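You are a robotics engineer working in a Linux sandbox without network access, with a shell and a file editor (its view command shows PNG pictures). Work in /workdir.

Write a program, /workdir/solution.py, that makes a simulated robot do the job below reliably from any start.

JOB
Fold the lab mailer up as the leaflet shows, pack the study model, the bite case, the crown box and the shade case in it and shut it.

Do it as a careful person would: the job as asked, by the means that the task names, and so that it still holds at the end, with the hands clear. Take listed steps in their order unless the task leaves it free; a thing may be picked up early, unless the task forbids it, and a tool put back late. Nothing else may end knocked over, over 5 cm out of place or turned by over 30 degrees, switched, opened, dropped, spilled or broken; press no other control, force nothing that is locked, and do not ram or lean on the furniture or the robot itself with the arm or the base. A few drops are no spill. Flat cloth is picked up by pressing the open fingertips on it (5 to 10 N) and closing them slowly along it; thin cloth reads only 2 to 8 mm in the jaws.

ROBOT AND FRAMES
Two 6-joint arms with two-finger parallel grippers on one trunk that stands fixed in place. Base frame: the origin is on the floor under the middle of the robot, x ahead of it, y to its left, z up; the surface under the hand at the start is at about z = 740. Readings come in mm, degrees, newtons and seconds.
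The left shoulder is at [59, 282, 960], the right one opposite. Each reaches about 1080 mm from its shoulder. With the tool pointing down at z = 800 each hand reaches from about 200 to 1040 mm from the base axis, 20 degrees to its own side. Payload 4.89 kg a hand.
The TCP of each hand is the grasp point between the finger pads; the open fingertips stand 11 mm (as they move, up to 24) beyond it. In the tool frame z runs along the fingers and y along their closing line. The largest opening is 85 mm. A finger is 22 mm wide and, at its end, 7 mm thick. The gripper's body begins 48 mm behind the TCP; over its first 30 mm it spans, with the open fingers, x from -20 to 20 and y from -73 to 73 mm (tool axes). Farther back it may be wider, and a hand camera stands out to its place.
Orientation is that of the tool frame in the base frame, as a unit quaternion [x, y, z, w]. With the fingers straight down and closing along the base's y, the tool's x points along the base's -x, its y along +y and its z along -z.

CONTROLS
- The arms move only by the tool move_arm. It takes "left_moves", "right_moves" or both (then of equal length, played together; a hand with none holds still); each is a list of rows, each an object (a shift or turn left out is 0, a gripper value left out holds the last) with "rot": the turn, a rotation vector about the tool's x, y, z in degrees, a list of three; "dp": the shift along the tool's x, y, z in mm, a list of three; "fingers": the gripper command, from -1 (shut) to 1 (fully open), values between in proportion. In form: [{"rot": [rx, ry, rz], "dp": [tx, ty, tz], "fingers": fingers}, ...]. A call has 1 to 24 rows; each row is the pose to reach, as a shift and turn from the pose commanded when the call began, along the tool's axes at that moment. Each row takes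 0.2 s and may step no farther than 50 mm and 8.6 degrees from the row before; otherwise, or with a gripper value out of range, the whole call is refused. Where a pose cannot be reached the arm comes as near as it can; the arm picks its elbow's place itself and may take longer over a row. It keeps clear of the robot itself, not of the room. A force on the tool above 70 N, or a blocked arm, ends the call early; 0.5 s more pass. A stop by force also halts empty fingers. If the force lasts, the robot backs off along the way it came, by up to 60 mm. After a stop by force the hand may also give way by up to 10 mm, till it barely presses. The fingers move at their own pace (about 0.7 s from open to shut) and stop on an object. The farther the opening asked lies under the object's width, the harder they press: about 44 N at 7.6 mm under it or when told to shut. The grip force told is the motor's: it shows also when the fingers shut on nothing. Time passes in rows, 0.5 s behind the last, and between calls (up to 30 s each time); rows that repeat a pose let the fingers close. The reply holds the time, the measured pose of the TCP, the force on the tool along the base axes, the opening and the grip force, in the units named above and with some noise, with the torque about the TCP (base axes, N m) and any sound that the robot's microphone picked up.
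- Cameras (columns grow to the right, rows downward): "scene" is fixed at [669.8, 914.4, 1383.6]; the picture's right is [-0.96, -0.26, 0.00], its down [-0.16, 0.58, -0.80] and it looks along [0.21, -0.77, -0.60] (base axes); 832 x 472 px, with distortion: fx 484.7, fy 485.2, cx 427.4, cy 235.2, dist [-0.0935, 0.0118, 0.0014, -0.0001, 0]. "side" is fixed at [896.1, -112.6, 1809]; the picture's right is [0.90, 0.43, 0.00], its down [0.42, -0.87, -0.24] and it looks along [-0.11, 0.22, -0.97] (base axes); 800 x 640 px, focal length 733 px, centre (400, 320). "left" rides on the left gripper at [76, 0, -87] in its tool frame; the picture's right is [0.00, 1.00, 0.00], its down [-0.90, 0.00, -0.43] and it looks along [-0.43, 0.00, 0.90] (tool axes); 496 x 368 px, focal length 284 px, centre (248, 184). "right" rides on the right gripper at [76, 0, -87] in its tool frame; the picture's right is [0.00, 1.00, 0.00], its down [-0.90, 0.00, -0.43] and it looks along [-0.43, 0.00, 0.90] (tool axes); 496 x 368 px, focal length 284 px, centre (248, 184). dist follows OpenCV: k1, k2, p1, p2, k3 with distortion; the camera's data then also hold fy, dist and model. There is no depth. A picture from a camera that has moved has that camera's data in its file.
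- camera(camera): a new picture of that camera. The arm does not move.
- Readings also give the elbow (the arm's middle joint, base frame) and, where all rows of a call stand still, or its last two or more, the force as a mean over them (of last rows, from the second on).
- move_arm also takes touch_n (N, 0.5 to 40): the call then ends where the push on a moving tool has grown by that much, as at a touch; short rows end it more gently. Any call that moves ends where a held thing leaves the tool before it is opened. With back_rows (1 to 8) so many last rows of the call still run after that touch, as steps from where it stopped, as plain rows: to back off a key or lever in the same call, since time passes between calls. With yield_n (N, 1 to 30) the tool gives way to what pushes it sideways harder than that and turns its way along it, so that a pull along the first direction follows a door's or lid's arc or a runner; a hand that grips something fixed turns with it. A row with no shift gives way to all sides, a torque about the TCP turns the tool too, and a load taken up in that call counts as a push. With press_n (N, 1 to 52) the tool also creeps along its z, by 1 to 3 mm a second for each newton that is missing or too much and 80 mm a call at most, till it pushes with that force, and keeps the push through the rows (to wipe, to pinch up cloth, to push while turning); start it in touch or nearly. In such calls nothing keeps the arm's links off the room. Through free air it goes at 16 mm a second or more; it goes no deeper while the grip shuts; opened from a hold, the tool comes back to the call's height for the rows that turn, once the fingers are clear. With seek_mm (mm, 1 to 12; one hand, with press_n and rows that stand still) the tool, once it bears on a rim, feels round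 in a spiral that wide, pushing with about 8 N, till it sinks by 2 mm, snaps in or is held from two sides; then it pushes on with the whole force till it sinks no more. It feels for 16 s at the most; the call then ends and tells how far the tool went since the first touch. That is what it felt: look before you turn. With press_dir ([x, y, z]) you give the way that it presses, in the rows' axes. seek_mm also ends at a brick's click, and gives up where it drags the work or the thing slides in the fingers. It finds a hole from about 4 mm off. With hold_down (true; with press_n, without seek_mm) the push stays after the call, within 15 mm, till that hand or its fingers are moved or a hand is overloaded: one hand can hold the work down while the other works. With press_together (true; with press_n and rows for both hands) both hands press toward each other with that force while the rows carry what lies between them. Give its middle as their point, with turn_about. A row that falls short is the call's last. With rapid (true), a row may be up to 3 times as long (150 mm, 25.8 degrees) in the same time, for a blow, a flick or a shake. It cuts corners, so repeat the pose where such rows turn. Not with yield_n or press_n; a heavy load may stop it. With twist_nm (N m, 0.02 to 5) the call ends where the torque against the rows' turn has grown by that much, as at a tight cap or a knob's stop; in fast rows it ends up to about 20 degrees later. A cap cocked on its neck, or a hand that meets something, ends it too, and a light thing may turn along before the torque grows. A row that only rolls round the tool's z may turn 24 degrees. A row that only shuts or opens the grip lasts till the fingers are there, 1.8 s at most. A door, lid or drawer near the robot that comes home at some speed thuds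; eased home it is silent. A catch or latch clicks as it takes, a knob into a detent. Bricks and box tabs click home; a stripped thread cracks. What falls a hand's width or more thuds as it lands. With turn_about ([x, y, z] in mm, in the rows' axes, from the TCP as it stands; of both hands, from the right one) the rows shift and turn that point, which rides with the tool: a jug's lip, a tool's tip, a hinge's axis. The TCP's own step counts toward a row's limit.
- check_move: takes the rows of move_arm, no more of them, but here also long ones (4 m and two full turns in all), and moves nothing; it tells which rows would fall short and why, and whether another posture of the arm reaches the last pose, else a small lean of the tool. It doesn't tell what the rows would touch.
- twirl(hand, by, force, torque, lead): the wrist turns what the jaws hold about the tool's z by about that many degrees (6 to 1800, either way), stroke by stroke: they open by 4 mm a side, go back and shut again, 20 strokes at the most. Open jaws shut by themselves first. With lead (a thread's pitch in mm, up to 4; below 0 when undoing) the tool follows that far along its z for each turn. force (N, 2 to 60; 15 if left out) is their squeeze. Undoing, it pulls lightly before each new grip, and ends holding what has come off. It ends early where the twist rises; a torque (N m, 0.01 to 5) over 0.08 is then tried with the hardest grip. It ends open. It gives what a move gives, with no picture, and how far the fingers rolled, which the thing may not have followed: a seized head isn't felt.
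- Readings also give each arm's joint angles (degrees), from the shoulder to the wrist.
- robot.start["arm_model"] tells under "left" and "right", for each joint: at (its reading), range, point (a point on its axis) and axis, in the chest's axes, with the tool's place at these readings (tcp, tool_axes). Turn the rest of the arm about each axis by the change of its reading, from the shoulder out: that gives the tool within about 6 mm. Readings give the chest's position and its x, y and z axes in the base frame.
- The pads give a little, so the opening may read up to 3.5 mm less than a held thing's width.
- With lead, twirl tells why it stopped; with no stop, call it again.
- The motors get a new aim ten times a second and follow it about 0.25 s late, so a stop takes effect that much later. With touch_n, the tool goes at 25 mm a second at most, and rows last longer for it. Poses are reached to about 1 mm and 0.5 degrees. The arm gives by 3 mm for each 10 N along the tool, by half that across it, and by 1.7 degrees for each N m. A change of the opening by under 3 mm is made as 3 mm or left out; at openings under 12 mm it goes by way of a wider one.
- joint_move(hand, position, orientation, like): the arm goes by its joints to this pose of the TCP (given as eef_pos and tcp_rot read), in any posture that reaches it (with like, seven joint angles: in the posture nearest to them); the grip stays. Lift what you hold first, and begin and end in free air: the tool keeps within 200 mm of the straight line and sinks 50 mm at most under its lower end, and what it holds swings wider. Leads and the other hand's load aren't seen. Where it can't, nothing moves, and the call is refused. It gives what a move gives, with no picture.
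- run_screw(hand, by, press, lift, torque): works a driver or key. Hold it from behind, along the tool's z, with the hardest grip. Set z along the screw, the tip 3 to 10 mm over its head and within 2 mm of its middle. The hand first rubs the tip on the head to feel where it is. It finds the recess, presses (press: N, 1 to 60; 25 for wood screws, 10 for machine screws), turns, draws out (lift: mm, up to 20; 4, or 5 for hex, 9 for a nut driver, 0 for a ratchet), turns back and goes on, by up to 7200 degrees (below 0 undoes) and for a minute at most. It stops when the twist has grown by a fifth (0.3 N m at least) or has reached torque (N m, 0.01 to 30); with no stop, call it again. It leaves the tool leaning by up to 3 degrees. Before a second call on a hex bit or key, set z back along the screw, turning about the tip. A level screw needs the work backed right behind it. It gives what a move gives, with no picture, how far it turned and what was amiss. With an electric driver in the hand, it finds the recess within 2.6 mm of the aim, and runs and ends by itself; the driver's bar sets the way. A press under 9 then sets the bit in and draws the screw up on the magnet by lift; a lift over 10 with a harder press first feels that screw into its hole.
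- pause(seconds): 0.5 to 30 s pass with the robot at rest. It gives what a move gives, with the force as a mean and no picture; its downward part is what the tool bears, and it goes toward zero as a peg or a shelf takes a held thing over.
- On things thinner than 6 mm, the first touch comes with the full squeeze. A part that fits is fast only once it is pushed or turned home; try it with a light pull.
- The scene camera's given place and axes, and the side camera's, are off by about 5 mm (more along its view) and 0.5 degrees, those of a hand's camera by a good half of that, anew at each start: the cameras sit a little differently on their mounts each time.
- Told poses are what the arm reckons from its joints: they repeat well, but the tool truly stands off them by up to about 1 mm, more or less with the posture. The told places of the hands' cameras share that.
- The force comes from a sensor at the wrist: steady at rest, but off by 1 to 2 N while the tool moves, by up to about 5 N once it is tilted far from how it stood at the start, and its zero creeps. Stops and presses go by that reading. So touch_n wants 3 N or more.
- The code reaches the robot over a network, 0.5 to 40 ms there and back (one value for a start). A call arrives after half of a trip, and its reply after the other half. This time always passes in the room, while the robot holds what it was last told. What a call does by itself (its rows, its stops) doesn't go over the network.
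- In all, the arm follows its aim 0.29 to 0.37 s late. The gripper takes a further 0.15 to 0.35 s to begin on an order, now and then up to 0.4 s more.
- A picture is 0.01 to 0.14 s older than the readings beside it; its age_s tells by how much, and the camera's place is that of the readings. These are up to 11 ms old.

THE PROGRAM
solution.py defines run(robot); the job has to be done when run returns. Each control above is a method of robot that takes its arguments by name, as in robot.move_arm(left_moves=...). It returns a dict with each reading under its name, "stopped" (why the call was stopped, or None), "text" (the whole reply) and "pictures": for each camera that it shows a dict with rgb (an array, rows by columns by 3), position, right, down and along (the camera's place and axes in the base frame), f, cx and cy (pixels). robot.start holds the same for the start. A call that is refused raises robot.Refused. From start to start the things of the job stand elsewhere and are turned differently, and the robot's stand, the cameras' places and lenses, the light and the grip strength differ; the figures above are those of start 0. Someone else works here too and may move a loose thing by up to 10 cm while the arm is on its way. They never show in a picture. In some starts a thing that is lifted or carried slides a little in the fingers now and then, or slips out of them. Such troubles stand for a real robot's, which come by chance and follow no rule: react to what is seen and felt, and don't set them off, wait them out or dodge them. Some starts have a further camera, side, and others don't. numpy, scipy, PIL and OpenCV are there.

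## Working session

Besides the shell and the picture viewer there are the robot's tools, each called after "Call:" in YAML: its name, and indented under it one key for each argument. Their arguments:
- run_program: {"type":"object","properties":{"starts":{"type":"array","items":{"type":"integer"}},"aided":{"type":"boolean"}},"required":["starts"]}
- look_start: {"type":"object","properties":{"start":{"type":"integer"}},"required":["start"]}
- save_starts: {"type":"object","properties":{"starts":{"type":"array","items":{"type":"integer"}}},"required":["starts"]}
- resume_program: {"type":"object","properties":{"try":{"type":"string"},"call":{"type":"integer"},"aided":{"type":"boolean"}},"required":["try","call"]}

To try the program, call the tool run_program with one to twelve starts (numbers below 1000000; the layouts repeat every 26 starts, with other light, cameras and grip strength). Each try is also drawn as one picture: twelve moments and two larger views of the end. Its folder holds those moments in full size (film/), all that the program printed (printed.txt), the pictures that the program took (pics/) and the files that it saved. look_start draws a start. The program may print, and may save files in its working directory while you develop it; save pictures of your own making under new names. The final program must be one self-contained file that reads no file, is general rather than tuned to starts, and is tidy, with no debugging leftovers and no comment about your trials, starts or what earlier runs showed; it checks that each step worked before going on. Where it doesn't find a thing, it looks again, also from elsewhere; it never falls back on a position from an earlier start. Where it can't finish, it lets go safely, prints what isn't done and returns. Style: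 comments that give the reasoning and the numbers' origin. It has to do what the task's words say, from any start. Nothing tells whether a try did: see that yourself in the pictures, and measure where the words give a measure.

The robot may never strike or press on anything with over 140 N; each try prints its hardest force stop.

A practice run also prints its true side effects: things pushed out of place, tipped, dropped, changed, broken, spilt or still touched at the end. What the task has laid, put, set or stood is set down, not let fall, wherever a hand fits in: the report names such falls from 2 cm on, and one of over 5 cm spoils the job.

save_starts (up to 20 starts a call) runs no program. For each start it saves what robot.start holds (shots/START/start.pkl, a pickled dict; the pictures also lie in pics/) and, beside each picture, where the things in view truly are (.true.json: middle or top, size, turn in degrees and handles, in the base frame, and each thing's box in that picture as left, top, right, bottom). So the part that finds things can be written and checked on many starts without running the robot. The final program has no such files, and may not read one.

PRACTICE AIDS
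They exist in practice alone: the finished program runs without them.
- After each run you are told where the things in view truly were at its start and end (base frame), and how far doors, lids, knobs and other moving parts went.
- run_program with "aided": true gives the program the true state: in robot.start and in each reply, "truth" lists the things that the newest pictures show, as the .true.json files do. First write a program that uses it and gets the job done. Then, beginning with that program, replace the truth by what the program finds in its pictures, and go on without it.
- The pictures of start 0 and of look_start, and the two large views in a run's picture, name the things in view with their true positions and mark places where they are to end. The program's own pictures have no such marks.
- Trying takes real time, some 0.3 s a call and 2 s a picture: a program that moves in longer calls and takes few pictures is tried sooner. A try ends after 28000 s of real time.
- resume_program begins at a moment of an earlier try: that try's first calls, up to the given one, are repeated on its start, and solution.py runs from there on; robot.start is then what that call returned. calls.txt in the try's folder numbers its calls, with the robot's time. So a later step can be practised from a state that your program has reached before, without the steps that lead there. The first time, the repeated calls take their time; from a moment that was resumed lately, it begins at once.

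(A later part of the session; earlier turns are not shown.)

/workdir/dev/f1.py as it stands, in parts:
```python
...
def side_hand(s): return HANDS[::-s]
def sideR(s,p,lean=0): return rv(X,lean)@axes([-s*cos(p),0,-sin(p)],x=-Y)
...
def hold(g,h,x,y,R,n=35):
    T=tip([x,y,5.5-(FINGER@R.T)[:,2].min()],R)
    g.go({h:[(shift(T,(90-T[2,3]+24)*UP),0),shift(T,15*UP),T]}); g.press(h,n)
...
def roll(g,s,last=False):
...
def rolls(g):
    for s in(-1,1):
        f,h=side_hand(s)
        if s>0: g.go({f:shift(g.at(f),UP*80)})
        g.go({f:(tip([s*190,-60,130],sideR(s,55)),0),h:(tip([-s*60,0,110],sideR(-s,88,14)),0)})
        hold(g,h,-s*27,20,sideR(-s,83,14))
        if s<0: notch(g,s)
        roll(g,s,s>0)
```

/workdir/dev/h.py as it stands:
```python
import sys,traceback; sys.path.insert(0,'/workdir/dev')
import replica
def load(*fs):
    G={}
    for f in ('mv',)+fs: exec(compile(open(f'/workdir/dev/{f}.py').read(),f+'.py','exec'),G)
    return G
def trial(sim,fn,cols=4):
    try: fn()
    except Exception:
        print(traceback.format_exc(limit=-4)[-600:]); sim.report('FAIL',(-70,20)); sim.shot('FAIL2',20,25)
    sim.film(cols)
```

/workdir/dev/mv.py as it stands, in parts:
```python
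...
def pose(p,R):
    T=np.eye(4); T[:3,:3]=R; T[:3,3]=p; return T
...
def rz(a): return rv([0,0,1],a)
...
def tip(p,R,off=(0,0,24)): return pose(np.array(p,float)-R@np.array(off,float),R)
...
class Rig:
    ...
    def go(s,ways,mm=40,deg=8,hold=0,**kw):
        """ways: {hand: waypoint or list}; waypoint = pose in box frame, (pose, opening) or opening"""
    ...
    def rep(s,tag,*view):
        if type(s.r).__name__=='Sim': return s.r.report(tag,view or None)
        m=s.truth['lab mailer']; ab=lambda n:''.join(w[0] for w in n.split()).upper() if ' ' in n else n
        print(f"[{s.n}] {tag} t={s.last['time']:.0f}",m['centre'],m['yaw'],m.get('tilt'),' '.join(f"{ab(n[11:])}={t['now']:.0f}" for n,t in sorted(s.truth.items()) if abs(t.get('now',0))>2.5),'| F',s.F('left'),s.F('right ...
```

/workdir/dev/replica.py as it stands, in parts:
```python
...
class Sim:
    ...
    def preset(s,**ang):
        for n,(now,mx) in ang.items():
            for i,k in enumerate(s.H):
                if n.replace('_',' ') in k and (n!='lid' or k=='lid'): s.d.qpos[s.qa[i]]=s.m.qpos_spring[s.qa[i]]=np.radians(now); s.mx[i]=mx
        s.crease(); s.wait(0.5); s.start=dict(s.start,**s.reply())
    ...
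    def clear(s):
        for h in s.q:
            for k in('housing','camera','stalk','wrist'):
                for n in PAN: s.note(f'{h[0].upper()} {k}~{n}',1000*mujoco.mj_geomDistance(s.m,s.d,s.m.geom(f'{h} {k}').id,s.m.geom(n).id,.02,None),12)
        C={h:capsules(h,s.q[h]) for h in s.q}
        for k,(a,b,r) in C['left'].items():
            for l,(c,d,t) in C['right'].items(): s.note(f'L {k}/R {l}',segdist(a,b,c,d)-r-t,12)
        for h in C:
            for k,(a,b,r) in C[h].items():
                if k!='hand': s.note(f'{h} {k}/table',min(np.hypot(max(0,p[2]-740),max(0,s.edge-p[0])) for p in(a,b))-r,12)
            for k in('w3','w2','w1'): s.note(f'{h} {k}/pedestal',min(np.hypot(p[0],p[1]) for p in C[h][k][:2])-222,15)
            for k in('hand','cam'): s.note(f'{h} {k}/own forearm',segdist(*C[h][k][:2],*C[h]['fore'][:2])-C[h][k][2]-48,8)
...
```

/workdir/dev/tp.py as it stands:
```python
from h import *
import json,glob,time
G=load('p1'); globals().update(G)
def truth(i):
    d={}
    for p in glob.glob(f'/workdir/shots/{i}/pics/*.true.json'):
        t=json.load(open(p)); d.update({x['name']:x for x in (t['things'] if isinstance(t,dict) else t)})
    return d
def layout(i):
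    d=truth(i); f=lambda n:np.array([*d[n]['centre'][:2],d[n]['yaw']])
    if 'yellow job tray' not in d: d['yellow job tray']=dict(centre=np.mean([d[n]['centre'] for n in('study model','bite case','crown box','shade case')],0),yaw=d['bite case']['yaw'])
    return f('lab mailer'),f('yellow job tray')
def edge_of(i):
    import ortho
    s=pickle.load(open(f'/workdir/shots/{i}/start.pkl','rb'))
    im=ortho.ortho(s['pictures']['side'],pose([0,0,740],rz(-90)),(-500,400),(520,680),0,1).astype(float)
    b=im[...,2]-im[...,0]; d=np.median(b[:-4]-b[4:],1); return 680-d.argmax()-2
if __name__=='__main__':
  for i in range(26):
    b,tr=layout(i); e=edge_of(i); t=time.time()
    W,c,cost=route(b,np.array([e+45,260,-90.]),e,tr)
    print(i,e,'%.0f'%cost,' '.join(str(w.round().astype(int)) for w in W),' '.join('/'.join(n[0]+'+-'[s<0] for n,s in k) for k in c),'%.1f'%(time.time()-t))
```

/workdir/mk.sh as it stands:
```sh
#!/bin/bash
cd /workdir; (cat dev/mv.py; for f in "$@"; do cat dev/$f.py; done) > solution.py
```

```bash
cd /workdir/dev; cat t2.py; python - <<'E'
s=open('replica.py').read()
a=s.index("        for h in s.q:\n            for k in('housing'"); b=s.index("        C={h:capsules")
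s=s[:a]+s[b:]
open('replica.py','w').write(s)
E
cat > t7.py <<'E'
from h import *
G=load('f1'); globals().update(G)
B=pose([587,260,740],rz(-90))
x,y,p,l=map(float,sys.argv[1:5])
for s in(-1,1):
    sim=replica.Sim(B,570)
    sim.preset(front_wall=(84,140),back_wall=(84,140),ear=(88,160))
    o='right' if s<0 else 'left'
    sim.latched.add(o); sim.preset(**{o+'_outer_wall':(90,95),o+'_wall_top':(90,95),o+'_inner_wall':(90,95)})
    sim.shot=lambda *a,**k:0
    g=Rig(sim); g.B=B
    def f():
        f,h=side_hand(s)
        g.go({f:(tip([s*190,-60,230],sideR(s,55)),0),h:(tip([-s*60,0,210],sideR(-s,88,14)),0)})
        hold(g,h,-s*x,y,sideR(-s,p,l)); g.rep('held')
        roll(g,s)
    trial(sim,f)
E
for a in "35 5 82 10" "35 20 83 14" "38 20 82 14"; do echo "#### $a"; python t7.py $a 2>&1 | grep -E "==|touch|WARN" | paste -s -d' ' | sed 's/==/\n/g' | grep -oE "^ [a-z0-9]+ t|[LR] [a-z]+ > [LR] (pad|link|knuckle|driver|coupler|palm|camera|housing|wrist|backing) [0-9]+|[LR] (link|knuckle|driver|coupler|camera|housing|wrist) > [A-Za-z ]+ [0-9]+|WARN.*" | paste -s -d' '; done
```

```text
from h import *
G=load('f1'); globals().update(G)
B=pose([587,260,740],rz(-90))
sim=replica.Sim(B,570)
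sim.preset(back_wall=(83,141),front_wall=(84,140),ear=(86,162))
g=Rig(sim); g.B=B
def f():
    g.go({'left':(tip([-190,-60,130],sideR(-1,55)),0),'right':(tip([60,-20,150],sideR(1,88,10)),0)})
    hold(g,'right',35,5,sideR(1,82,10)); rolls(g)
trial(sim,f)
#### 35 5 82 10
 held t  under t  up t  opened t  60 t  vertical t  down t  leaned t L link > L outer wall 3  pinch t L link > L outer wall 5 R coupler > R wall top 1  pinch2 t R coupler > R wall top 3  held t  under t  up t  opened t  60 t L coupler > L wall top 1  vertical t  down t  leaned t R link > R outer wall 4  pinch t R link > R outer wall 5  pinch2 t L coupler > L wall top 1  pressed t L coupler > L wall top 2  off t
#### 35 20 83 14
 held t  under t  up t  opened t  60 t  vertical t  down t  leaned t L link > L outer wall 5  pinch t L link > L outer wall 6  pinch2 t  held t  under t  up t  opened t  60 t  vertical t  down t  leaned t R link > R outer wall 3  pinch t R link > R outer wall 4  pinch2 t  pressed t  off t
#### 38 20 82 14
 held t R coupler > R wall top 10 R coupler > R inner wall 6  under t R coupler > R wall top 13 R coupler > R inner wall 6  up t R coupler > R wall top 6 R coupler > R inner wall 3  opened t R coupler > R wall top 6 R coupler > R inner wall 3  60 t R coupler > R wall top 8 R coupler > R inner wall 3  vertical t R coupler > R wall top 8 R coupler > R inner wall 2  down t R coupler > R wall top 9 R coupler > R inner wall 2  leaned t R coupler > R wall top 10 R coupler > R inner wall 3  pinch t R coupler > R wall top 9 R coupler > R inner wall 1 L link > L outer wall 4  pinch2 t R coupler > R wall top 4 R coupler > R inner wall 2  pressed t R coupler > R wall top 7 R coupler > R inner wall 1  off t R coupler > R wall top 7 R coupler > R inner wall 1  held t L coupler > L wall top 8 L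 coupler > L inner wall 5  under t L coupler > L wall top 9 L coupler > L inner wall 5  up t L coupler > L wall top 10 L coupler > L inner wall 3  opened t L coupler > L wall top 8 L coupler > L inner wall 3  60 t L coupler > L wall top 8 L coupler > L inner wall 3  vertical t L coupler > L wall top 5 L coupler > L inner wall 1  down t L coupler > L wall top 5 L coupler > L inner wall 1  leaned t L coupler > L wall top 5 L coupler > L inner wall 2 R link > R outer wall 1  pinch t L coupler > L wall top 5 R link > R outer wall 5 L coupler > L inner wall 2  pinch2 t L coupler > L wall top 4 L coupler > L inner wall 1  pressed t L coupler > L wall top 7 L coupler > L inner wall 2  off t L coupler > L wall top 5 L coupler > L inner wall 2
```

```bash
cd /workdir; python - <<'E'
s=open('dev/f1.py').read()
s=s.replace("hold(g,h,-s*27,20,sideR(-s,83,14))","hold(g,h,-s*(37 if s<0 else 33),20,sideR(-s,83,14))")
open('dev/f1.py','w').write(s)
s=open('dev/x5.py').read()
print(s)
E
./mk.sh f1 f2 f3 p1 p2 x7 x5; python -c "import ast;ast.parse(open('solution.py').read())"
```

```text
def crude_edge(c):
    Xg,Yg=np.meshgrid(np.arange(520,680.),np.arange(-100,600.,2)); d=np.stack([Xg,Yg,0*Xg+740],-1)-c['position']; z=d@c['along']
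    im=cv2.remap(c['rgb'],(c['f']*(d@c['right'])/z+c['cx']-.5).astype('f4'),(c['f']*(d@c['down'])/z+c['cy']-.5).astype('f4'),cv2.INTER_LINEAR).astype(float)
    b=im[...,2]-im[...,0]; return 522+np.median(b[:,4:]-b[:,:-4],0).argmax()
def run(robot):
    g=Rig(robot); g.log=[]
    try:
        edge=crude_edge(snap(g,'first','left',view([770,230,740],440),{'right':(view([760,-170,740],400),85)})); print('edge',edge)
        position(g,edge); g.B=g.box(); job(g)
    finally: pickle.dump(g.log,open('log.pkl','wb'))
```

Call:
run_program:
  starts: [3,12,20]
  aided: true

```text
start 3: the program crashed; ended at 262 s after 108 calls; force stops 1, the hardest at 89 N; side effects: lab mailer is still touched; picture: runs/040_start3/film.png
truly, at the start (base frame, mm): lab mailer middle [766.0, 206.0, 741.0], turned -100.0 degrees; study model middle [845.0, -141.0, 759.0], turned 115.0 degrees; lab mailer inside top [770.0, 206.0, 743.0], turned -100.0 degrees; bite case middle [810.0, -62.0, 758.0], turned 115.0 degrees; crown box middle [774.0, -175.0, 756.0], turned 115.0 degrees; shade case middle [741.0, -94.0, 755.0], turned 115.0 degrees; lab mailer front wall middle [681.0, 221.0, 741.0], turned to 0.0 degrees (shut 90.0, open 0.0); lab mailer left front ear middle [702.0, 339.0, 741.0], turned to -0.0 degrees (shut 90.0, open 0.0); lab mailer left outer wall middle [788.0, 333.0, 741.0], turned to -0.0 degrees (shut 90.0, open 0.0); lab mailer right front ear middle [661.0, 103.0, 741.0], turned to -0.0 degrees (shut 90.0, open 0.0); lab mailer left wall top middle [794.0, 367.0, 741.0], turned to 0.0 degrees (shut 90.0, open 0.0); lab mailer right outer wall middle [744.0, 79.0, 741.0], turned to -0.0 degrees (shut 90.0, open 0.0); lab mailer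 back wall middle [852.0, 191.0, 741.0], turned to -0.0 degrees (shut 90.0, open 0.0); lab mailer left inner wall middle [800.0, 400.0, 741.0], turned to 0.0 degrees (shut 90.0, open 0.0); lab mailer left back ear middle [871.0, 310.0, 741.0], turned to 0.0 degrees (shut 90.0, open 0.0); lab mailer right wall top middle [738.0, 46.0, 741.0], turned to 0.0 degrees (shut 90.0, open 0.0)
truly, at the end (base frame, mm): lab mailer middle [602.0, 260.0, 741.0], turned -90.0 degrees; study model middle [845.0, -141.0, 759.0], turned 115.0 degrees; lab mailer inside top [606.0, 260.0, 743.0], turned -90.0 degrees; bite case middle [810.0, -62.0, 758.0], turned 115.0 degrees; crown box middle [774.0, -175.0, 756.0], turned 115.0 degrees; shade case middle [741.0, -94.0, 755.0], turned 115.0 degrees; lab mailer right back ear middle [636.0, 166.0, 773.0], turned to 92.8 degrees (shut 90.0, open 0.0); lab mailer back wall middle [662.0, 260.0, 772.0], turned to 83.3 degrees (shut 90.0, open 0.0); lab mailer right front ear middle [567.0, 165.0, 773.0], turned to 90.0 degrees (shut 90.0, open 0.0); lab mailer left inner wall middle [604.0, 456.0, 742.0], turned to 0.0 degrees (shut 90.0, open 0.0); lab mailer front wall middle [543.0, 261.0, 772.0], turned to 84.5 degrees (shut 90.0, open 0.0); lab mailer right outer wall middle [601.0, 131.0, 742.0], turned to 0.0 degrees (shut 90.0, open 0.0); lab mailer lid middle [672.0, 259.0, 857.0], turned to 0.1 degrees (shut 90.0, open 0.0); lab mailer left wall top middle [603.0, 423.0, 742.0], turned to 0.0 degrees (shut 90.0, open 0.0); lab mailer right lid wing middle [671.0, 150.0, 857.0], turned to 0.0 degrees (shut 90.0, open 0.0); lab mailer right wall top middle [601.0, 97.0, 742.0], turned to 0.0 degrees (shut 90.0, open 0.0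)
truly, parts that move: lab mailer front wall turns from 90 (shut) to 0 (open) degrees: 0 at the start, -0.9 to 141.3 on the way, 84.5 at the end; lab mailer left front ear turns from 90 (shut) to 0 (open) degrees: -0 at the start, -13.4 to 161.5 on the way, 91.6 at the end; lab mailer left outer wall turns from 90 (shut) to 0 (open) degrees: -0 at the start, -0 to -0 on the way, 0 at the end; lab mailer right front ear turns from 90 (shut) to 0 (open) degrees: -0 at the start, -13.4 to 158.7 on the way, 90 at the end; lab mailer left wall top turns from 90 (shut) to 0 (open) degrees: 0 at the start, 0 to 0 on the way, 0 at the end; lab mailer right outer wall turns from 90 (shut) to 0 (open) degrees: -0 at the start, -0 to -0 on the way, 0 at the end; lab mailer back wall turns from 90 (shut) to 0 (open) degrees: -0 at the start, -0.3 to 141.7 on the way, 83.3 at the end; lab mailer left inner wall turns from 90 (shut) to 0 (open) degrees: 0 at the start, 0 to 0 on the way, 0 at the end
208 [602.0, 260.0, 741.0] -90.0 0 BW=75 FW=77 LBE=162 RBE=93 RFE=90 | F [ 0.3 -0.   1.2] [ 7.4 -6.  34.6] 0.0 0.0
[87] ear t=210 [602.0, 260.0, 741.0] -90.0 0 BW=75 FW=77 LBE=92 RBE=93 RFE=90 | F [-0.3  0.8 -0.8] [ 7.6 -5.2 34.2] 0.0 0.0
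[89] 90 t=215 [602.0, 260.0, 741.0] -91.0 0 BW=75 FW=84 LBE=92 LFE=93 RBE=93 RFE=90 | F [-1.7  0.2 -0.2] [ 7.1 -5.9 34.6] 0.0 0.0
[91] 165 t=221 [602.0, 260.0, 741.0] -91.0 0 BW=75 FW=77 LBE=92 LFE=161 RBE=93 RFE=90 | F [-1.9  0.9 -1.3] [ 6.9 -5.1 34.4] 0.0 0.0
[92] ear t=224 [602.0, 260.0, 741.0] -91.0 0 BW=75 FW=77 LBE=92 LFE=92 RBE=93 RFE=90 | F [-0.1  1.1 -1.4] [ 7.  -4.7 34.3] 0.0 0.0
[97] ears t=232 [602.0, 260.0, 741.0] -91.0 0 BW=75 FW=77 LBE=92 LFE=92 RBE=93 RFE=90 | F [-1.1 -0.1  0. ] [ 0.9 -0.5 -0.1] 85.2 0.0
[105] on ears t=248 [602.0, 260.0, 741.0] -91.0 0 BW=75 FW=80 LBE=92 LFE=92 RBE=93 RFE=90 | F [-0.2  1.7  3.5] [ 9.3 -6.3 34.9] 65.2 0.0
[106] raised t=257 [602.0, 260.0, 741.0] -90.0 0 BW=86 FW=92 LBE=91 LFE=92 RBE=93 RFE=90 | F [-1.3  0.2  5.5] [ 8.8 -5.6 35.3] 20.5 0.0
[107] left t=258 [602.0, 260.0, 741.0] -90.0 0 BW=83 FW=84 LBE=91 LFE=92 RBE=93 RFE=90 | F [-0.4  0.7  0. ] [ 9.2 -6.1 35.2] 20.5 0.0
   TEXT 108 stops so far: 1, the hardest at 89 N
  STOP 108 stopped in row 18 (left hand): the force on the tool passed its limit at 89 N (the readings are from after the stop); the commanded pose is now the measured one
Traceback (most recent call last):
  File "solution.py", line 423, in run
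    position(g,edge); g.B=g.box(); job(g)
                                   ~~~^^^
  File "solution.py", line 409, in job
    rolls(g); slide(g,1,[85,75,0]); clear(g); top(g,'box',True); B=g.B
    ~~~~~^^^
  File "solution.py", line 213, in rolls
    roll(g,s,s>0)
    ~~~~^^^^^^^^^
  File "solution.py", line 188, in roll
    g.go({f:[(shift(lift(-4),[s*35,0,90]),0),shift(lift(-4),s*35*X),lift(-4)]}); g.rep('under',-70,20)
    ~~~~^^^^^^^^^^^^^^^^^^^^^^^^^^^^^^^^^^^^^^^^^^^^^^^^^^^^^^^^^^^^^^^^^^^^^^^
  File "solution.py", line 93, in go
    return s.play(paths,**kw)
           ~~~~~~^^^^^^^^^^^^
  File "solution.py", line 70, in play
    if 'limit' in why or 'blocked' in why: raise SystemError('force stop')
                                           ^^^^^^^^^^^^^^^^^^^^^^^^^^^^^^^
SystemError: force stop

start 12: the program crashed; ended at 286 s after 116 calls; force stops 1, the hardest at 106 N; side effects: lab mailer is still touched; picture: runs/040_start12/film.png
truly, at the start (base frame, mm): lab mailer middle [811.0, 243.0, 741.0], turned 32.0 degrees; study model middle [801.0, -205.0, 759.0], turned 27.0 degrees; lab mailer inside top [809.0, 246.0, 743.0], turned 32.0 degrees; bite case middle [879.0, -167.0, 758.0], turned 27.0 degrees; crown box middle [764.0, -135.0, 756.0], turned 27.0 degrees; shade case middle [844.0, -99.0, 755.0], turned 27.0 degrees; lab mailer left back ear middle [664.0, 252.0, 741.0], turned to 0.0 degrees (shut 90.0, open 0.0); lab mailer left outer wall middle [702.0, 174.0, 741.0], turned to -0.0 degrees (shut 90.0, open 0.0); lab mailer left lid wing middle [627.0, 331.0, 741.0], turned to 0.0 degrees (shut 90.0, open 0.0); lab mailer left wall top middle [673.0, 156.0, 741.0], turned to 0.0 degrees (shut 90.0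, open 0.0); lab mailer left inner wall middle [645.0, 138.0, 741.0], turned to 0.0 degrees (shut 90.0, open 0.0); lab mailer back wall middle [765.0, 317.0, 741.0], turned to -0.0 degrees (shut 90.0, open 0.0); lab mailer lid middle [720.0, 389.0, 741.0], turned to -0.0 degrees (shut 90.0, open 0.0); lab mailer left front ear middle [755.0, 107.0, 741.0], turned to -0.0 degrees (shut 90.0, open 0.0); lab mailer tuck flap middle [676.0, 458.0, 741.0], turned to -0.0 degrees (shut 90.0, open 0.0); lab mailer front wall middle [858.0, 169.0, 741.0], turned to 0.0 degrees (shut 90.0, open 0.0)
truly, at the end (base frame, mm): lab mailer middle [603.0, 260.0, 741.0], turned -91.0 degrees; study model middle [801.0, -205.0, 759.0], turned 27.0 degrees; lab mailer inside top [607.0, 260.0, 743.0], turned -91.0 degrees; bite case middle [879.0, -167.0, 758.0], turned 27.0 degrees; crown box middle [764.0, -135.0, 756.0], turned 27.0 degrees; shade case middle [844.0, -99.0, 755.0], turned 27.0 degrees; lab mailer right back ear middle [637.0, 166.0, 774.0], turned to 92.3 degrees (shut 90.0, open 0.0); lab mailer back wall middle [663.0, 260.0, 772.0], turned to 82.7 degrees (shut 90.0, open 0.0); lab mailer right front ear middle [567.0, 166.0, 773.0], turned to 90.5 degrees (shut 90.0, open 0.0); lab mailer front wall middle [543.0, 261.0, 772.0], turned to 84.4 degrees (shut 90.0, open 0.0); lab mailer left inner wall middle [605.0, 456.0, 742.0], turned to 0.0 degrees (shut 90.0, open 0.0); lab mailer right outer wall middle [601.0, 131.0, 742.0], turned to 0.0 degrees (shut 90.0, open 0.0); lab mailer lid middle [674.0, 259.0, 857.0], turned to 0.1 degrees (shut 90.0, open 0.0); lab mailer left wall top middle [604.0, 423.0, 742.0], turned to 0.0 degrees (shut 90.0, open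 0.0); lab mailer right lid wing middle [673.0, 150.0, 857.0], turned to 0.0 degrees (shut 90.0, open 0.0); lab mailer right wall top middle [601.0, 97.0, 742.0], turned to 0.0 degrees (shut 90.0, open 0.0)
truly, parts that move: lab mailer left back ear turns from 90 (shut) to 0 (open) degrees: 0 at the start, -14 to 162.7 on the way, 91.9 at the end; lab mailer left outer wall turns from 90 (shut) to 0 (open) degrees: -0 at the start, -0.2 to -0 on the way, 0 at the end; lab mailer left lid wing turns from 90 (shut) to 0 (open) degrees: 0 at the start, 0 to 0 on the way, 0 at the end; lab mailer left wall top turns from 90 (shut) to 0 (open) degrees: 0 at the start, 0 to 0 on the way, 0 at the end; lab mailer left inner wall turns from 90 (shut) to 0 (open) degrees: 0 at the start, 0 to 0 on the way, 0 at the end; lab mailer back wall turns from 90 (shut) to 0 (open) degrees: -0 at the start, -0.2 to 141.6 on the way, 82.7 at the end; lab mailer lid turns from 90 (shut) to 0 (open) degrees: -0 at the start, -6 to 10.7 on the way, 0.1 at the end; lab mailer left front ear turns from 90 (shut) to 0 (open) degrees: -0 at the start, -12.8 to 161.4 on the way, 90.8 at the end
[602.0, 259.0, 741.0] -91.0 0 BW=73 FW=77 LBE=163 RBE=92 RFE=90 | F [-2.2 -0.9  1.5] [ 7.6 -6.5 34.4] 0.0 0.0
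[95] ear t=234 [602.0, 259.0, 741.0] -91.0 0 BW=73 FW=77 LBE=92 RBE=92 RFE=90 | F [-2.3 -0.   1.8] [ 8.1 -6.1 34.5] 0.0 0.0
[97] 90 t=239 [602.0, 260.0, 741.0] -91.0 0 BW=73 FW=84 LBE=92 LFE=90 RBE=92 RFE=90 | F [-3.1 -0.1  2. ] [ 6.9 -6.2 34. ] 0.0 0.0
[99] 165 t=245 [602.0, 260.0, 741.0] -91.0 0 BW=73 FW=78 LBE=92 LFE=161 RBE=92 RFE=90 | F [-1.   1.1  1. ] [ 7.  -6.1 34.3] 0.0 0.0
[100] ear t=248 [602.0, 260.0, 741.0] -91.0 0 BW=73 FW=78 LBE=92 LFE=92 RBE=92 RFE=90 | F [-2.4 -0.4  2. ] [ 6.8 -5.7 34.2] 0.0 0.0
[105] ears t=256 [602.0, 260.0, 741.0] -91.0 0 BW=73 FW=78 LBE=92 LFE=92 RBE=92 RFE=90 | F [ 0.4 -0.4 -0.1] [ 0.1 -0.4 -0.6] 85.2 0.0
[113] on ears t=272 [602.0, 260.0, 741.0] -91.0 0 BW=73 FW=82 LBE=92 LFE=90 RBE=92 RFE=90 | F [-1.  -0.   4.3] [ 8.7 -7.6 34.9] 64.8 0.0
[114] raised t=281 [602.0, 260.0, 741.0] -91.0 0 BW=84 FW=92 LBE=92 LFE=91 RBE=92 RFE=90 | F [-1.  -0.5  5.2] [ 8.1 -7.3 34.9] 18.0 0.0
[115] left t=282 [602.0, 260.0, 741.0] -91.0 0 BW=83 FW=84 LBE=92 LFE=91 RBE=92 RFE=90 | F [-1.  -0.4  0.5] [ 8.2 -7.  34.6] 22.0 0.0
   TEXT 116 stops so far: 1, the hardest at 106 N
  STOP 116 stopped in row 18 (left hand): the force on the tool passed its limit at 106 N (the readings are from after the stop); the commanded pose is now the measured one
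Traceback (most recent call last):
  File "solution.py", line 423, in run
    position(g,edge); g.B=g.box(); job(g)
                                   ~~~^^^
  File "solution.py", line 409, in job
    rolls(g); slide(g,1,[85,75,0]); clear(g); top(g,'box',True); B=g.B
    ~~~~~^^^
  File "solution.py", line 213, in rolls
    roll(g,s,s>0)
    ~~~~^^^^^^^^^
  File "solution.py", line 188, in roll
    g.go({f:[(shift(lift(-4),[s*35,0,90]),0),shift(lift(-4),s*35*X),lift(-4)]}); g.rep('under',-70,20)
    ~~~~^^^^^^^^^^^^^^^^^^^^^^^^^^^^^^^^^^^^^^^^^^^^^^^^^^^^^^^^^^^^^^^^^^^^^^^
  File "solution.py", line 93, in go
    return s.play(paths,**kw)
           ~~~~~~^^^^^^^^^^^^
  File "solution.py", line 70, in play
    if 'limit' in why or 'blocked' in why: raise SystemError('force stop')
                                           ^^^^^^^^^^^^^^^^^^^^^^^^^^^^^^^
SystemError: force stop

start 20: the program crashed; ended at 264 s after 108 calls; force stops 1, the hardest at 93 N; side effects: lab mailer is still touched; picture: runs/040_start20/film.png
truly, at the start (base frame, mm): lab mailer middle [733.0, 200.0, 741.0], turned -85.0 degrees; study model middle [750.0, -116.0, 759.0], turned -178.0 degrees; lab mailer inside top [737.0, 201.0, 743.0], turned -85.0 degrees; bite case middle [664.0, -118.0, 758.0], turned -178.0 degrees; crown box middle [754.0, -195.0, 756.0], turned -178.0 degrees; shade case middle [666.0, -194.0, 755.0], turned -178.0 degrees; lab mailer left outer wall middle [721.0, 329.0, 741.0], turned to -0.0 degrees (shut 90.0, open 0.0); lab mailer left front ear middle [637.0, 312.0, 741.0], turned to -0.0 degrees (shut 90.0, open 0.0); lab mailer left wall top middle [718.0, 363.0, 741.0], turned to 0.0 degrees (shut 90.0, open 0.0);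 lab mailer front wall middle [646.0, 193.0, 741.0], turned to 0.0 degrees (shut 90.0, open 0.0); lab mailer left inner wall middle [715.0, 396.0, 741.0], turned to 0.0 degrees (shut 90.0, open 0.0); lab mailer left back ear middle [807.0, 327.0, 741.0], turned to 0.0 degrees (shut 90.0, open 0.0); lab mailer back wall middle [819.0, 208.0, 741.0], turned to -0.0 degrees (shut 90.0, open 0.0); yellow job tray middle [709.0, -151.0, 745.0], turned -178.0 degrees; lab mailer right front ear middle [658.0, 73.0, 741.0], turned to -0.0 degrees (shut 90.0, open 0.0); lab mailer left lid wing middle [895.0, 325.0, 741.0], turned to 0.0 degrees (shut 90.0, open 0.0)
truly, at the end (base frame, mm): lab mailer middle [602.0, 263.0, 741.0], turned -91.0 degrees; study model middle [750.0, -116.0, 759.0], turned -178.0 degrees; lab mailer inside top [606.0, 263.0, 743.0], turned -91.0 degrees; bite case middle [664.0, -118.0, 758.0], turned -178.0 degrees; crown box middle [754.0, -195.0, 756.0], turned -178.0 degrees; shade case middle [666.0, -194.0, 755.0], turned -178.0 degrees; lab mailer right back ear middle [636.0, 168.0, 773.0], turned to 92.4 degrees (shut 90.0, open 0.0); lab mailer back wall middle [662.0, 262.0, 772.0], turned to 83.3 degrees (shut 90.0, open 0.0); lab mailer right front ear middle [567.0, 169.0, 773.0], turned to 91.1 degrees (shut 90.0, open 0.0); lab mailer front wall middle [543.0, 263.0, 772.0], turned to 84.6 degrees (shut 90.0, open 0.0); lab mailer left inner wall middle [605.0, 459.0, 742.0], turned to 0.0 degrees (shut 90.0, open 0.0); lab mailer right outer wall middle [601.0, 134.0, 742.0], turned to 0.0 degrees (shut 90.0, open 0.0); lab mailer lid middle [672.0, 262.0, 857.0], turned to 0.1 degrees (shut 90.0, open 0.0); lab mailer left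 wall top middle [604.0, 426.0, 742.0], turned to 0.0 degrees (shut 90.0, open 0.0); lab mailer right lid wing middle [671.0, 152.0, 857.0], turned to 0.0 degrees (shut 90.0, open 0.0); lab mailer right wall top middle [600.0, 100.0, 742.0], turned to 0.0 degrees (shut 90.0, open 0.0)
truly, parts that move: lab mailer left outer wall turns from 90 (shut) to 0 (open) degrees: -0 at the start, -0 to -0 on the way, 0 at the end; lab mailer left front ear turns from 90 (shut) to 0 (open) degrees: -0 at the start, -13.6 to 160.9 on the way, 91.4 at the end; lab mailer left wall top turns from 90 (shut) to 0 (open) degrees: 0 at the start, 0 to 0 on the way, 0 at the end; lab mailer front wall turns from 90 (shut) to 0 (open) degrees: 0 at the start, -0.8 to 141.4 on the way, 84.6 at the end; lab mailer left inner wall turns from 90 (shut) to 0 (open) degrees: 0 at the start, 0 to 0 on the way, 0 at the end; lab mailer left back ear turns from 90 (shut) to 0 (open) degrees: 0 at the start, -14.2 to 163.2 on the way, 92.6 at the end; lab mailer back wall turns from 90 (shut) to 0 (open) degrees: -0 at the start, -0.3 to 141.7 on the way, 83.3 at the end; lab mailer right front ear turns from 90 (shut) to 0 (open) degrees: -0 at the start, -13.6 to 160.4 on the way, 91.1 at the end
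165 t=208 [602.0, 262.0, 741.0] -91.0 0 BW=76 FW=77 LBE=163 RBE=92 RFE=91 | F [ 0.7 -0.6 -0.6] [ 7.3 -6.6 35.2] 0.0 0.0
[87] ear t=210 [602.0, 262.0, 741.0] -91.0 0 BW=76 FW=77 LBE=93 RBE=92 RFE=91 | F [ 2.2 -0.7 -0.6] [ 7.9 -7.  35. ] 0.0 0.0
[89] 90 t=215 [602.0, 262.0, 741.0] -91.0 0 BW=76 FW=85 LBE=93 LFE=90 RBE=92 RFE=91 | F [ 0.7 -1.  -0.5] [ 7.7 -7.  35.2] 0.0 0.0
[91] 165 t=221 [602.0, 262.0, 741.0] -91.0 0 BW=76 FW=78 LBE=93 LFE=161 RBE=92 RFE=91 | F [0.4 0.3 0.2] [ 7.1 -6.7 35. ] 0.0 0.0
[92] ear t=224 [602.0, 262.0, 741.0] -91.0 0 BW=76 FW=78 LBE=93 LFE=91 RBE=92 RFE=91 | F [ 2.1 -0.7 -0.5] [ 7.  -6.7 34.8] 0.0 0.0
[97] ears t=233 [602.0, 262.0, 741.0] -91.0 0 BW=76 FW=78 LBE=93 LFE=91 RBE=92 RFE=91 | F [-0.5 -0.1 -0.1] [-0.5  0.2  0.1] 85.2 0.0
[105] on ears t=249 [602.0, 262.0, 741.0] -91.0 0 BW=76 FW=81 LBE=93 LFE=92 RBE=92 RFE=91 | F [1.  0.3 3.2] [ 8.6 -6.9 35.7] 64.4 0.0
[106] raised t=259 [602.0, 263.0, 741.0] -91.0 0 BW=85 FW=92 LBE=93 LFE=92 RBE=92 RFE=91 | F [ 0.8 -0.2  5.4] [ 8.  -6.3 35.7] 17.2 0.0
[107] left t=260 [602.0, 263.0, 741.0] -91.0 0 BW=83 FW=85 LBE=93 LFE=91 RBE=92 RFE=91 | F [ 0.9  0.1 -0.3] [ 8.  -6.6 35.7] 22.4 0.0
   TEXT 108 stops so far: 1, the hardest at 93 N
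  STOP 108 stopped in row 18 (left hand): the force on the tool passed its limit at 93 N (the readings are from after the stop); the commanded pose is now the measured one
Traceback (most recent call last):
  File "solution.py", line 423, in run
    position(g,edge); g.B=g.box(); job(g)
                                   ~~~^^^
  File "solution.py", line 409, in job
    rolls(g); slide(g,1,[85,75,0]); clear(g); top(g,'box',True); B=g.B
    ~~~~~^^^
  File "solution.py", line 213, in rolls
    roll(g,s,s>0)
    ~~~~^^^^^^^^^
  File "solution.py", line 188, in roll
    g.go({f:[(shift(lift(-4),[s*35,0,90]),0),shift(lift(-4),s*35*X),lift(-4)]}); g.rep('under',-70,20)
    ~~~~^^^^^^^^^^^^^^^^^^^^^^^^^^^^^^^^^^^^^^^^^^^^^^^^^^^^^^^^^^^^^^^^^^^^^^^
  File "solution.py", line 93, in go
    return s.play(paths,**kw)
           ~~~~~~^^^^^^^^^^^^
  File "solution.py", line 70, in play
    if 'limit' in why or 'blocked' in why: raise SystemError('force stop')
                                           ^^^^^^^^^^^^^^^^^^^^^^^^^^^^^^^
SystemError: force stop
```

```bash
cd /workdir; for s in 3 12 20; do cut -c1-190 runs/040_start$s/printed.txt | grep -v "^\[.*\] \(down\|leg\)" | head -32; done; cd dev; python -c "
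from tp import *
for i in (3,12,20,23,6,17,21,24): print(i,edge_of(i))"
```

```text
edge 584
route [[ 766.   206.  -100. ]
 [ 623.8  214.6 -100. ]
 [ 627.2  242.   -96. ]
 [ 629.   260.   -90. ]] [(('front', -1), ('back', 1)), (('front', -1), ('back', 1)), (('front', -1), ('back', 1))] 213.9168998172316
at [637. 260. -93.] aim [629. 260. -90.]
placed [601. 259. -90.] 601
[32] seesaw t=57 [600.0, 259.0, 749.0] -90.0 14  | F [-0.8  1.3 -0.9] [1.7 2.5 0.9] 0.0 0.0
[34] rests t=60 [600.0, 259.0, 746.0] -90.0 8  | F [-0.8  1.8 -1.3] [-0.1  2.1  0.2] 0.0 0.0
[36] held t=64 [600.0, 258.0, 741.0] -90.0 0 BW=7 lid=5 | F [-1.9  1.6 -2. ] [ 5.2  0.8 29.5] 0.0 0.0
[37] 70 t=68 [601.0, 259.0, 741.0] -90.0 0 BW=60 lid=11 | F [-0.6  1.8 -1.5] [ 8.2 -0.5 33.6] 0.0 0.0
[38] 135 t=72 [601.0, 259.0, 741.0] -90.0 0 BW=142 LBE=-14 lid=-6 | F [1.8 8.7 6.8] [ 7.4 -0.6 33.2] 0.0 0.0
[40] back t=92 [600.0, 259.0, 741.0] -90.0 0 BW=83 | F [-0.9  0.6 -1.2] [ 5.1  1.5 33.6] 0.0 0.0
[44] back t=98 [600.0, 259.0, 741.0] -90.0 0 BW=83 | F [-0.9  0.2 -0.5] [ 4.9  0.9 33.9] 85.2 0.0
[53] under t=117 [601.0, 259.0, 741.0] -90.0 0 BW=81 | F [ 2.6 -6.2 35.4] [1.2 0.6 1.1] 0.0 0.0
[55] 135 t=124 [601.0, 259.0, 741.0] -90.0 0 BW=81 FW=141 LFE=-13 RFE=-13 | F [ 2.7 -4.7 34.1] [ 1.7 -7.6  6.7] 0.0 0.0
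[57] front t=142 [601.0, 259.0, 741.0] -90.0 0 BW=81 FW=84 | F [ 2.5 -3.8 34.2] [ 1.5  2.1 -0.6] 0.0 0.0
[62] walls t=150 [601.0, 259.0, 741.0] -90.0 0 BW=81 FW=84 | F [-0.6  0.2 -0.3] [-0.2 -0.3 -0.2] 85.2 0.0
[70] 90 t=165 [601.0, 259.0, 741.0] -90.0 0 BW=84 FW=84 RBE=90 | F [ 1.  -6.5 36. ] [ 1.4 -0.   0.4] 0.0 0.0
[72] 165 t=171 [601.0, 259.0, 741.0] -90.0 0 BW=73 FW=84 RBE=163 | F [ 0.7 -6.  35.8] [ 0.7 -0.4  0.5] 0.0 0.0
[73] ear t=174 [601.0, 259.0, 741.0] -90.0 0 BW=73 FW=84 RBE=93 | F [ 0.2 -5.7 34.8] [ 0.9 -0.2 -0.1] 0.0 0.0
[75] 90 t=179 [601.0, 259.0, 741.0] -90.0 0 BW=73 FW=85 RBE=93 RFE=90 | F [ 1.3 -5.4 35. ] [ 1.3 -1.3  0.1] 0.0 0.0
[77] 165 t=185 [601.0, 259.0, 741.0] -90.0 0 BW=73 FW=77 RBE=93 RFE=159 | F [ 1.  -5.1 35.3] [ 0.8 -0.1  0.2] 0.0 0.0
[78] ear t=187 [601.0, 259.0, 741.0] -90.0 0 BW=73 FW=77 RBE=93 RFE=90 | F [ 0.4 -4.7 34.5] [ 0.8 -0.6  0.5] 0.0 0.0
[84] 90 t=202 [601.0, 260.0, 741.0] -90.0 0 BW=83 FW=77 LBE=92 RBE=93 RFE=90 | F [-1.   0.8 -0.4] [ 7.9 -6.  34.6] 0.0 0.0
[86] 165 t=208 [602.0, 260.0, 741.0] -90.0 0 BW=75 FW=77 LBE=162 RBE=93 RFE=90 | F [ 0.3 -0.   1.2] [ 7.4 -6.  34.6] 0.0 0.0
[87] ear t=210 [602.0, 260.0, 741.0] -90.0 0 BW=75 FW=77 LBE=92 RBE=93 RFE=90 | F [-0.3  0.8 -0.8] [ 7.6 -5.2 34.2] 0.0 0.0
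[89] 90 t=215 [602.0, 260.0, 741.0] -91.0 0 BW=75 FW=84 LBE=92 LFE=93 RBE=93 RFE=90 | F [-1.7  0.2 -0.2] [ 7.1 -5.9 34.6] 0.0 0.0
[91] 165 t=221 [602.0, 260.0, 741.0] -91.0 0 BW=75 FW=77 LBE=92 LFE=161 RBE=93 RFE=90 | F [-1.9  0.9 -1.3] [ 6.9 -5.1 34.4] 0.0 0.0
[92] ear t=224 [602.0, 260.0, 741.0] -91.0 0 BW=75 FW=77 LBE=92 LFE=92 RBE=93 RFE=90 | F [-0.1  1.1 -1.4] [ 7.  -4.7 34.3] 0.0 0.0
[97] ears t=232 [602.0, 260.0, 741.0] -91.0 0 BW=75 FW=77 LBE=92 LFE=92 RBE=93 RFE=90 | F [-1.1 -0.1  0. ] [ 0.9 -0.5 -0.1] 85.2 0.0
[105] on ears t=248 [602.0, 260.0, 741.0] -91.0 0 BW=75 FW=80 LBE=92 LFE=92 RBE=93 RFE=90 | F [-0.2  1.7  3.5] [ 9.3 -6.3 34.9] 65.2 0.0
edge 585
route [[811.  243.   32.1]
 [722.  234.3  31.8]
 [715.7 153.2 -24.3]
 [630.  260.  -90. ]] [(('tuck', 1), ('front', -1)), (('tuck', 1), ('front', -1)), (('tuck', -1), ('front', 1))] 206.26306439253744
at [713.  164.  -20.7] aim [715.7 153.2 -24.3]
at [634.  258.  -88.9] aim [630. 260. -90.]
placed [601.  259.  -89.2] 602
[40] seesaw t=84 [600.0, 259.0, 749.0] -90.0 13  | F [-2.9  0.3  2.4] [ 0.7 -2.3 -1.4] 0.0 0.0
[42] rests t=87 [601.0, 259.0, 746.0] -90.0 7  | F [-3.4  0.5  2. ] [ 0.8 -2.5 -2.6] 0.0 0.0
[44] held t=90 [601.0, 258.0, 741.0] -91.0 0 BW=7 lid=5 | F [-4.5  0.2  1.1] [ 6.6 -4.8 28.8] 0.0 0.0
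[45] 70 t=94 [601.0, 258.0, 741.0] -91.0 0 BW=60 lid=11 | F [-1.3  1.4  1.6] [ 7.1 -4.9 34.5] 0.0 0.0
[46] 135 t=98 [601.0, 258.0, 741.0] -91.0 0 BW=141 LBE=-13 lid=-6 | F [0.1 9.1 8.4] [ 6.6 -4.8 33.9] 0.0 0.0
[48] back t=117 [601.0, 259.0, 741.0] -91.0 0 BW=83 | F [-1.2  0.6  1.8] [ 8.3 -4.4 35.1] 0.0 0.0
[52] back t=123 [601.0, 259.0, 741.0] -91.0 0 BW=83 | F [ 0.2 -0.2  0. ] [ 6.1 -4.4 34.6] 85.2 0.0
[61] under t=142 [601.0, 259.0, 741.0] -91.0 0 BW=82 | F [ 0.4 -6.9 35.1] [ 0.8 -2.8 -2.6] 0.0 0.0
[63] 135 t=148 [601.0, 259.0, 741.0] -91.0 0 BW=82 FW=141 LFE=-12 RFE=-12 | F [ 0.1 -5.6 34.3] [-0.  -9.9  4. ] 0.0 0.0
[65] front t=167 [601.0, 259.0, 741.0] -91.0 0 BW=82 FW=84 | F [-0.1 -4.5 34. ] [ 0.7 -2.1 -2.8] 0.0 0.0
[70] walls t=174 [601.0, 259.0, 741.0] -91.0 0 BW=82 FW=84 | F [ 0.2 -0.6 -0.2] [ 0.4 -0.4 -0.6] 85.2 0.0
[78] 90 t=190 [601.0, 259.0, 741.0] -91.0 0 BW=83 FW=84 RBE=89 | F [ 0.  -7.2 36.3] [ 1.3 -1.  -1.9] 0.0 0.0
[80] 165 t=196 [601.0, 259.0, 741.0] -91.0 0 BW=74 FW=84 RBE=163 | F [-0.3 -6.7 36.2] [ 0.6 -1.5 -1.8] 0.0 0.0
[81] ear t=199 [602.0, 259.0, 741.0] -91.0 0 BW=74 FW=84 RBE=92 | F [-0.8 -6.5 35.6] [ 0.5 -1.1 -2.6] 0.0 0.0
[83] 90 t=204 [602.0, 259.0, 741.0] -91.0 0 BW=74 FW=84 RBE=92 RFE=89 | F [-0.2 -6.3 36.6] [ 1.6 -0.3 -1.5] 0.0 0.0
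[85] 165 t=210 [602.0, 259.0, 741.0] -91.0 0 BW=74 FW=78 RBE=92 RFE=159 | F [-0.1 -6.1 36.2] [ 1.2  0.8 -0.8] 0.0 0.0
[86] ear t=212 [602.0, 259.0, 741.0] -91.0 0 BW=74 FW=77 RBE=92 RFE=90 | F [-1.1 -6.1 35.6] [ 0.1 -1.3 -2.3] 0.0 0.0
[92] 90 t=226 [602.0, 259.0, 741.0] -91.0 0 BW=83 FW=77 LBE=91 RBE=92 RFE=90 | F [-3.3 -0.7  2.6] [ 8.3 -6.8 34.9] 0.0 0.0
[94] 165 t=232 [602.0, 259.0, 741.0] -91.0 0 BW=73 FW=77 LBE=163 RBE=92 RFE=90 | F [-2.2 -0.9  1.5] [ 7.6 -6.5 34.4] 0.0 0.0
[95] ear t=234 [602.0, 259.0, 741.0] -91.0 0 BW=73 FW=77 LBE=92 RBE=92 RFE=90 | F [-2.3 -0.   1.8] [ 8.1 -6.1 34.5] 0.0 0.0
[97] 90 t=239 [602.0, 260.0, 741.0] -91.0 0 BW=73 FW=84 LBE=92 LFE=90 RBE=92 RFE=90 | F [-3.1 -0.1  2. ] [ 6.9 -6.2 34. ] 0.0 0.0
[99] 165 t=245 [602.0, 260.0, 741.0] -91.0 0 BW=73 FW=78 LBE=92 LFE=161 RBE=92 RFE=90 | F [-1.   1.1  1. ] [ 7.  -6.1 34.3] 0.0 0.0
[100] ear t=248 [602.0, 260.0, 741.0] -91.0 0 BW=73 FW=78 LBE=92 LFE=92 RBE=92 RFE=90 | F [-2.4 -0.4  2. ] [ 6.8 -5.7 34.2] 0.0 0.0
[105] ears t=256 [602.0, 260.0, 741.0] -91.0 0 BW=73 FW=78 LBE=92 LFE=92 RBE=92 RFE=90 | F [ 0.4 -0.4 -0.1] [ 0.1 -0.4 -0.6] 85.2 0.0
edge 584
route [[733.  200.  -85. ]
 [639.4 236.5 -89.7]
 [633.6 250.4 -90. ]
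 [629.  260.  -90. ]] [(('back', -1), ('front', 1)), (('back', -1), ('front', 1)), (('back', -1), ('front', 1))] 58.51628104856029
at [636. 260. -88.] aim [629. 260. -90.]
placed [601. 261. -90.] 601
[32] seesaw t=55 [600.0, 261.0, 749.0] -90.0 14  | F [ 2.2 -0.8 -0.8] [0.2 0.8 2.1] 0.0 0.0
[34] rests t=59 [600.0, 261.0, 745.0] -90.0 7  | F [ 1.6 -0.9 -1.1] [0.3 1.4 0.6] 0.0 0.0
[36] held t=62 [601.0, 261.0, 741.0] -91.0 0 BW=7 lid=5 | F [ 0.2 -0.4 -1.5] [ 6.3 -2.  29.6] 0.0 0.0
[37] 70 t=66 [601.0, 261.0, 741.0] -91.0 0 BW=60 lid=11 | F [ 1.3  0.8 -0.5] [ 5.4 -1.5 33.8] 0.0 0.0
[38] 135 t=71 [601.0, 261.0, 741.0] -91.0 0 BW=142 LBE=-14 lid=-7 | F [3.9 8.4 6.3] [ 5.2 -1.5 33.7] 0.0 0.0
[40] back t=90 [600.0, 261.0, 741.0] -91.0 0 BW=83 | F [ 1.8 -0.6 -0.4] [ 7.2 -1.3 34. ] 0.0 0.0
[44] back t=95 [600.0, 261.0, 741.0] -91.0 0 BW=83 | F [-0.6  0.3 -0.1] [ 5.2 -1.1 33.9] 85.2 0.0
[53] under t=115 [601.0, 262.0, 741.0] -91.0 0 BW=82 | F [ 3.  -7.9 35.5] [ 0.3 -0.1  1. ] 0.0 0.0
[55] 135 t=121 [601.0, 262.0, 741.0] -91.0 0 BW=82 FW=141 LFE=-13 RFE=-13 | F [ 3.5 -6.8 34.7] [ 1.3 -7.6  7.9] 0.0 0.0
[57] front t=140 [601.0, 262.0, 741.0] -91.0 0 BW=82 FW=84 | F [ 3.4 -6.4 34.9] [0.6 1.1 0.7] 0.0 0.0
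[62] walls t=148 [601.0, 262.0, 741.0] -91.0 0 BW=82 FW=84 | F [-0.4 -0.3  0. ] [-0.7 -0.1 -0.1] 85.2 0.0
[70] 90 t=164 [601.0, 262.0, 741.0] -91.0 0 BW=84 FW=84 RBE=90 | F [ 1.5 -6.5 35. ] [0.1 0.1 0.9] 0.0 0.0
[72] 165 t=170 [601.0, 262.0, 741.0] -91.0 0 BW=74 FW=84 RBE=163 | F [ 1.3 -5.9 34.9] [ 0.  -0.7  0.4] 0.0 0.0
[73] ear t=173 [601.0, 262.0, 741.0] -91.0 0 BW=74 FW=84 RBE=92 | F [ 0.6 -6.3 35.1] [-0.9 -0.1  0.1] 0.0 0.0
[75] 90 t=178 [601.0, 262.0, 741.0] -91.0 0 BW=74 FW=85 RBE=92 RFE=90 | F [-1.1 -5.5 34.9] [ 0.3 -0.4  0.6] 0.0 0.0
[77] 165 t=184 [601.0, 262.0, 741.0] -91.0 0 BW=74 FW=77 RBE=92 RFE=160 | F [-1.  -5.2 35.1] [-0.7  1.2 -1. ] 0.0 0.0
[78] ear t=187 [601.0, 262.0, 741.0] -91.0 0 BW=74 FW=77 RBE=92 RFE=91 | F [-1.2 -5.1 35.1] [-1.9 -0.5  0. ] 0.0 0.0
[84] 90 t=202 [602.0, 262.0, 741.0] -91.0 0 BW=83 FW=77 LBE=90 RBE=92 RFE=91 | F [ 1.  -0.9 -0.3] [ 7.8 -7.  35.3] 0.0 0.0
[86] 165 t=208 [602.0, 262.0, 741.0] -91.0 0 BW=76 FW=77 LBE=163 RBE=92 RFE=91 | F [ 0.7 -0.6 -0.6] [ 7.3 -6.6 35.2] 0.0 0.0
[87] ear t=210 [602.0, 262.0, 741.0] -91.0 0 BW=76 FW=77 LBE=93 RBE=92 RFE=91 | F [ 2.2 -0.7 -0.6] [ 7.9 -7.  35. ] 0.0 0.0
[89] 90 t=215 [602.0, 262.0, 741.0] -91.0 0 BW=76 FW=85 LBE=93 LFE=90 RBE=92 RFE=91 | F [ 0.7 -1.  -0.5] [ 7.7 -7.  35.2] 0.0 0.0
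[91] 165 t=221 [602.0, 262.0, 741.0] -91.0 0 BW=76 FW=78 LBE=93 LFE=161 RBE=92 RFE=91 | F [0.4 0.3 0.2] [ 7.1 -6.7 35. ] 0.0 0.0
[92] ear t=224 [602.0, 262.0, 741.0] -91.0 0 BW=76 FW=78 LBE=93 LFE=91 RBE=92 RFE=91 | F [ 2.1 -0.7 -0.5] [ 7.  -6.7 34.8] 0.0 0.0
[97] ears t=233 [602.0, 262.0, 741.0] -91.0 0 BW=76 FW=78 LBE=93 LFE=91 RBE=92 RFE=91 | F [-0.5 -0.1 -0.1] [-0.5  0.2  0.1] 85.2 0.0
[105] on ears t=249 [602.0, 262.0, 741.0] -91.0 0 BW=76 FW=81 LBE=93 LFE=92 RBE=92 RFE=91 | F [1.  0.3 3.2] [ 8.6 -6.9 35.7] 64.4 0.0
3 569
12 573
20 572
23 565
6 624
17 570
21 620
24 624
```

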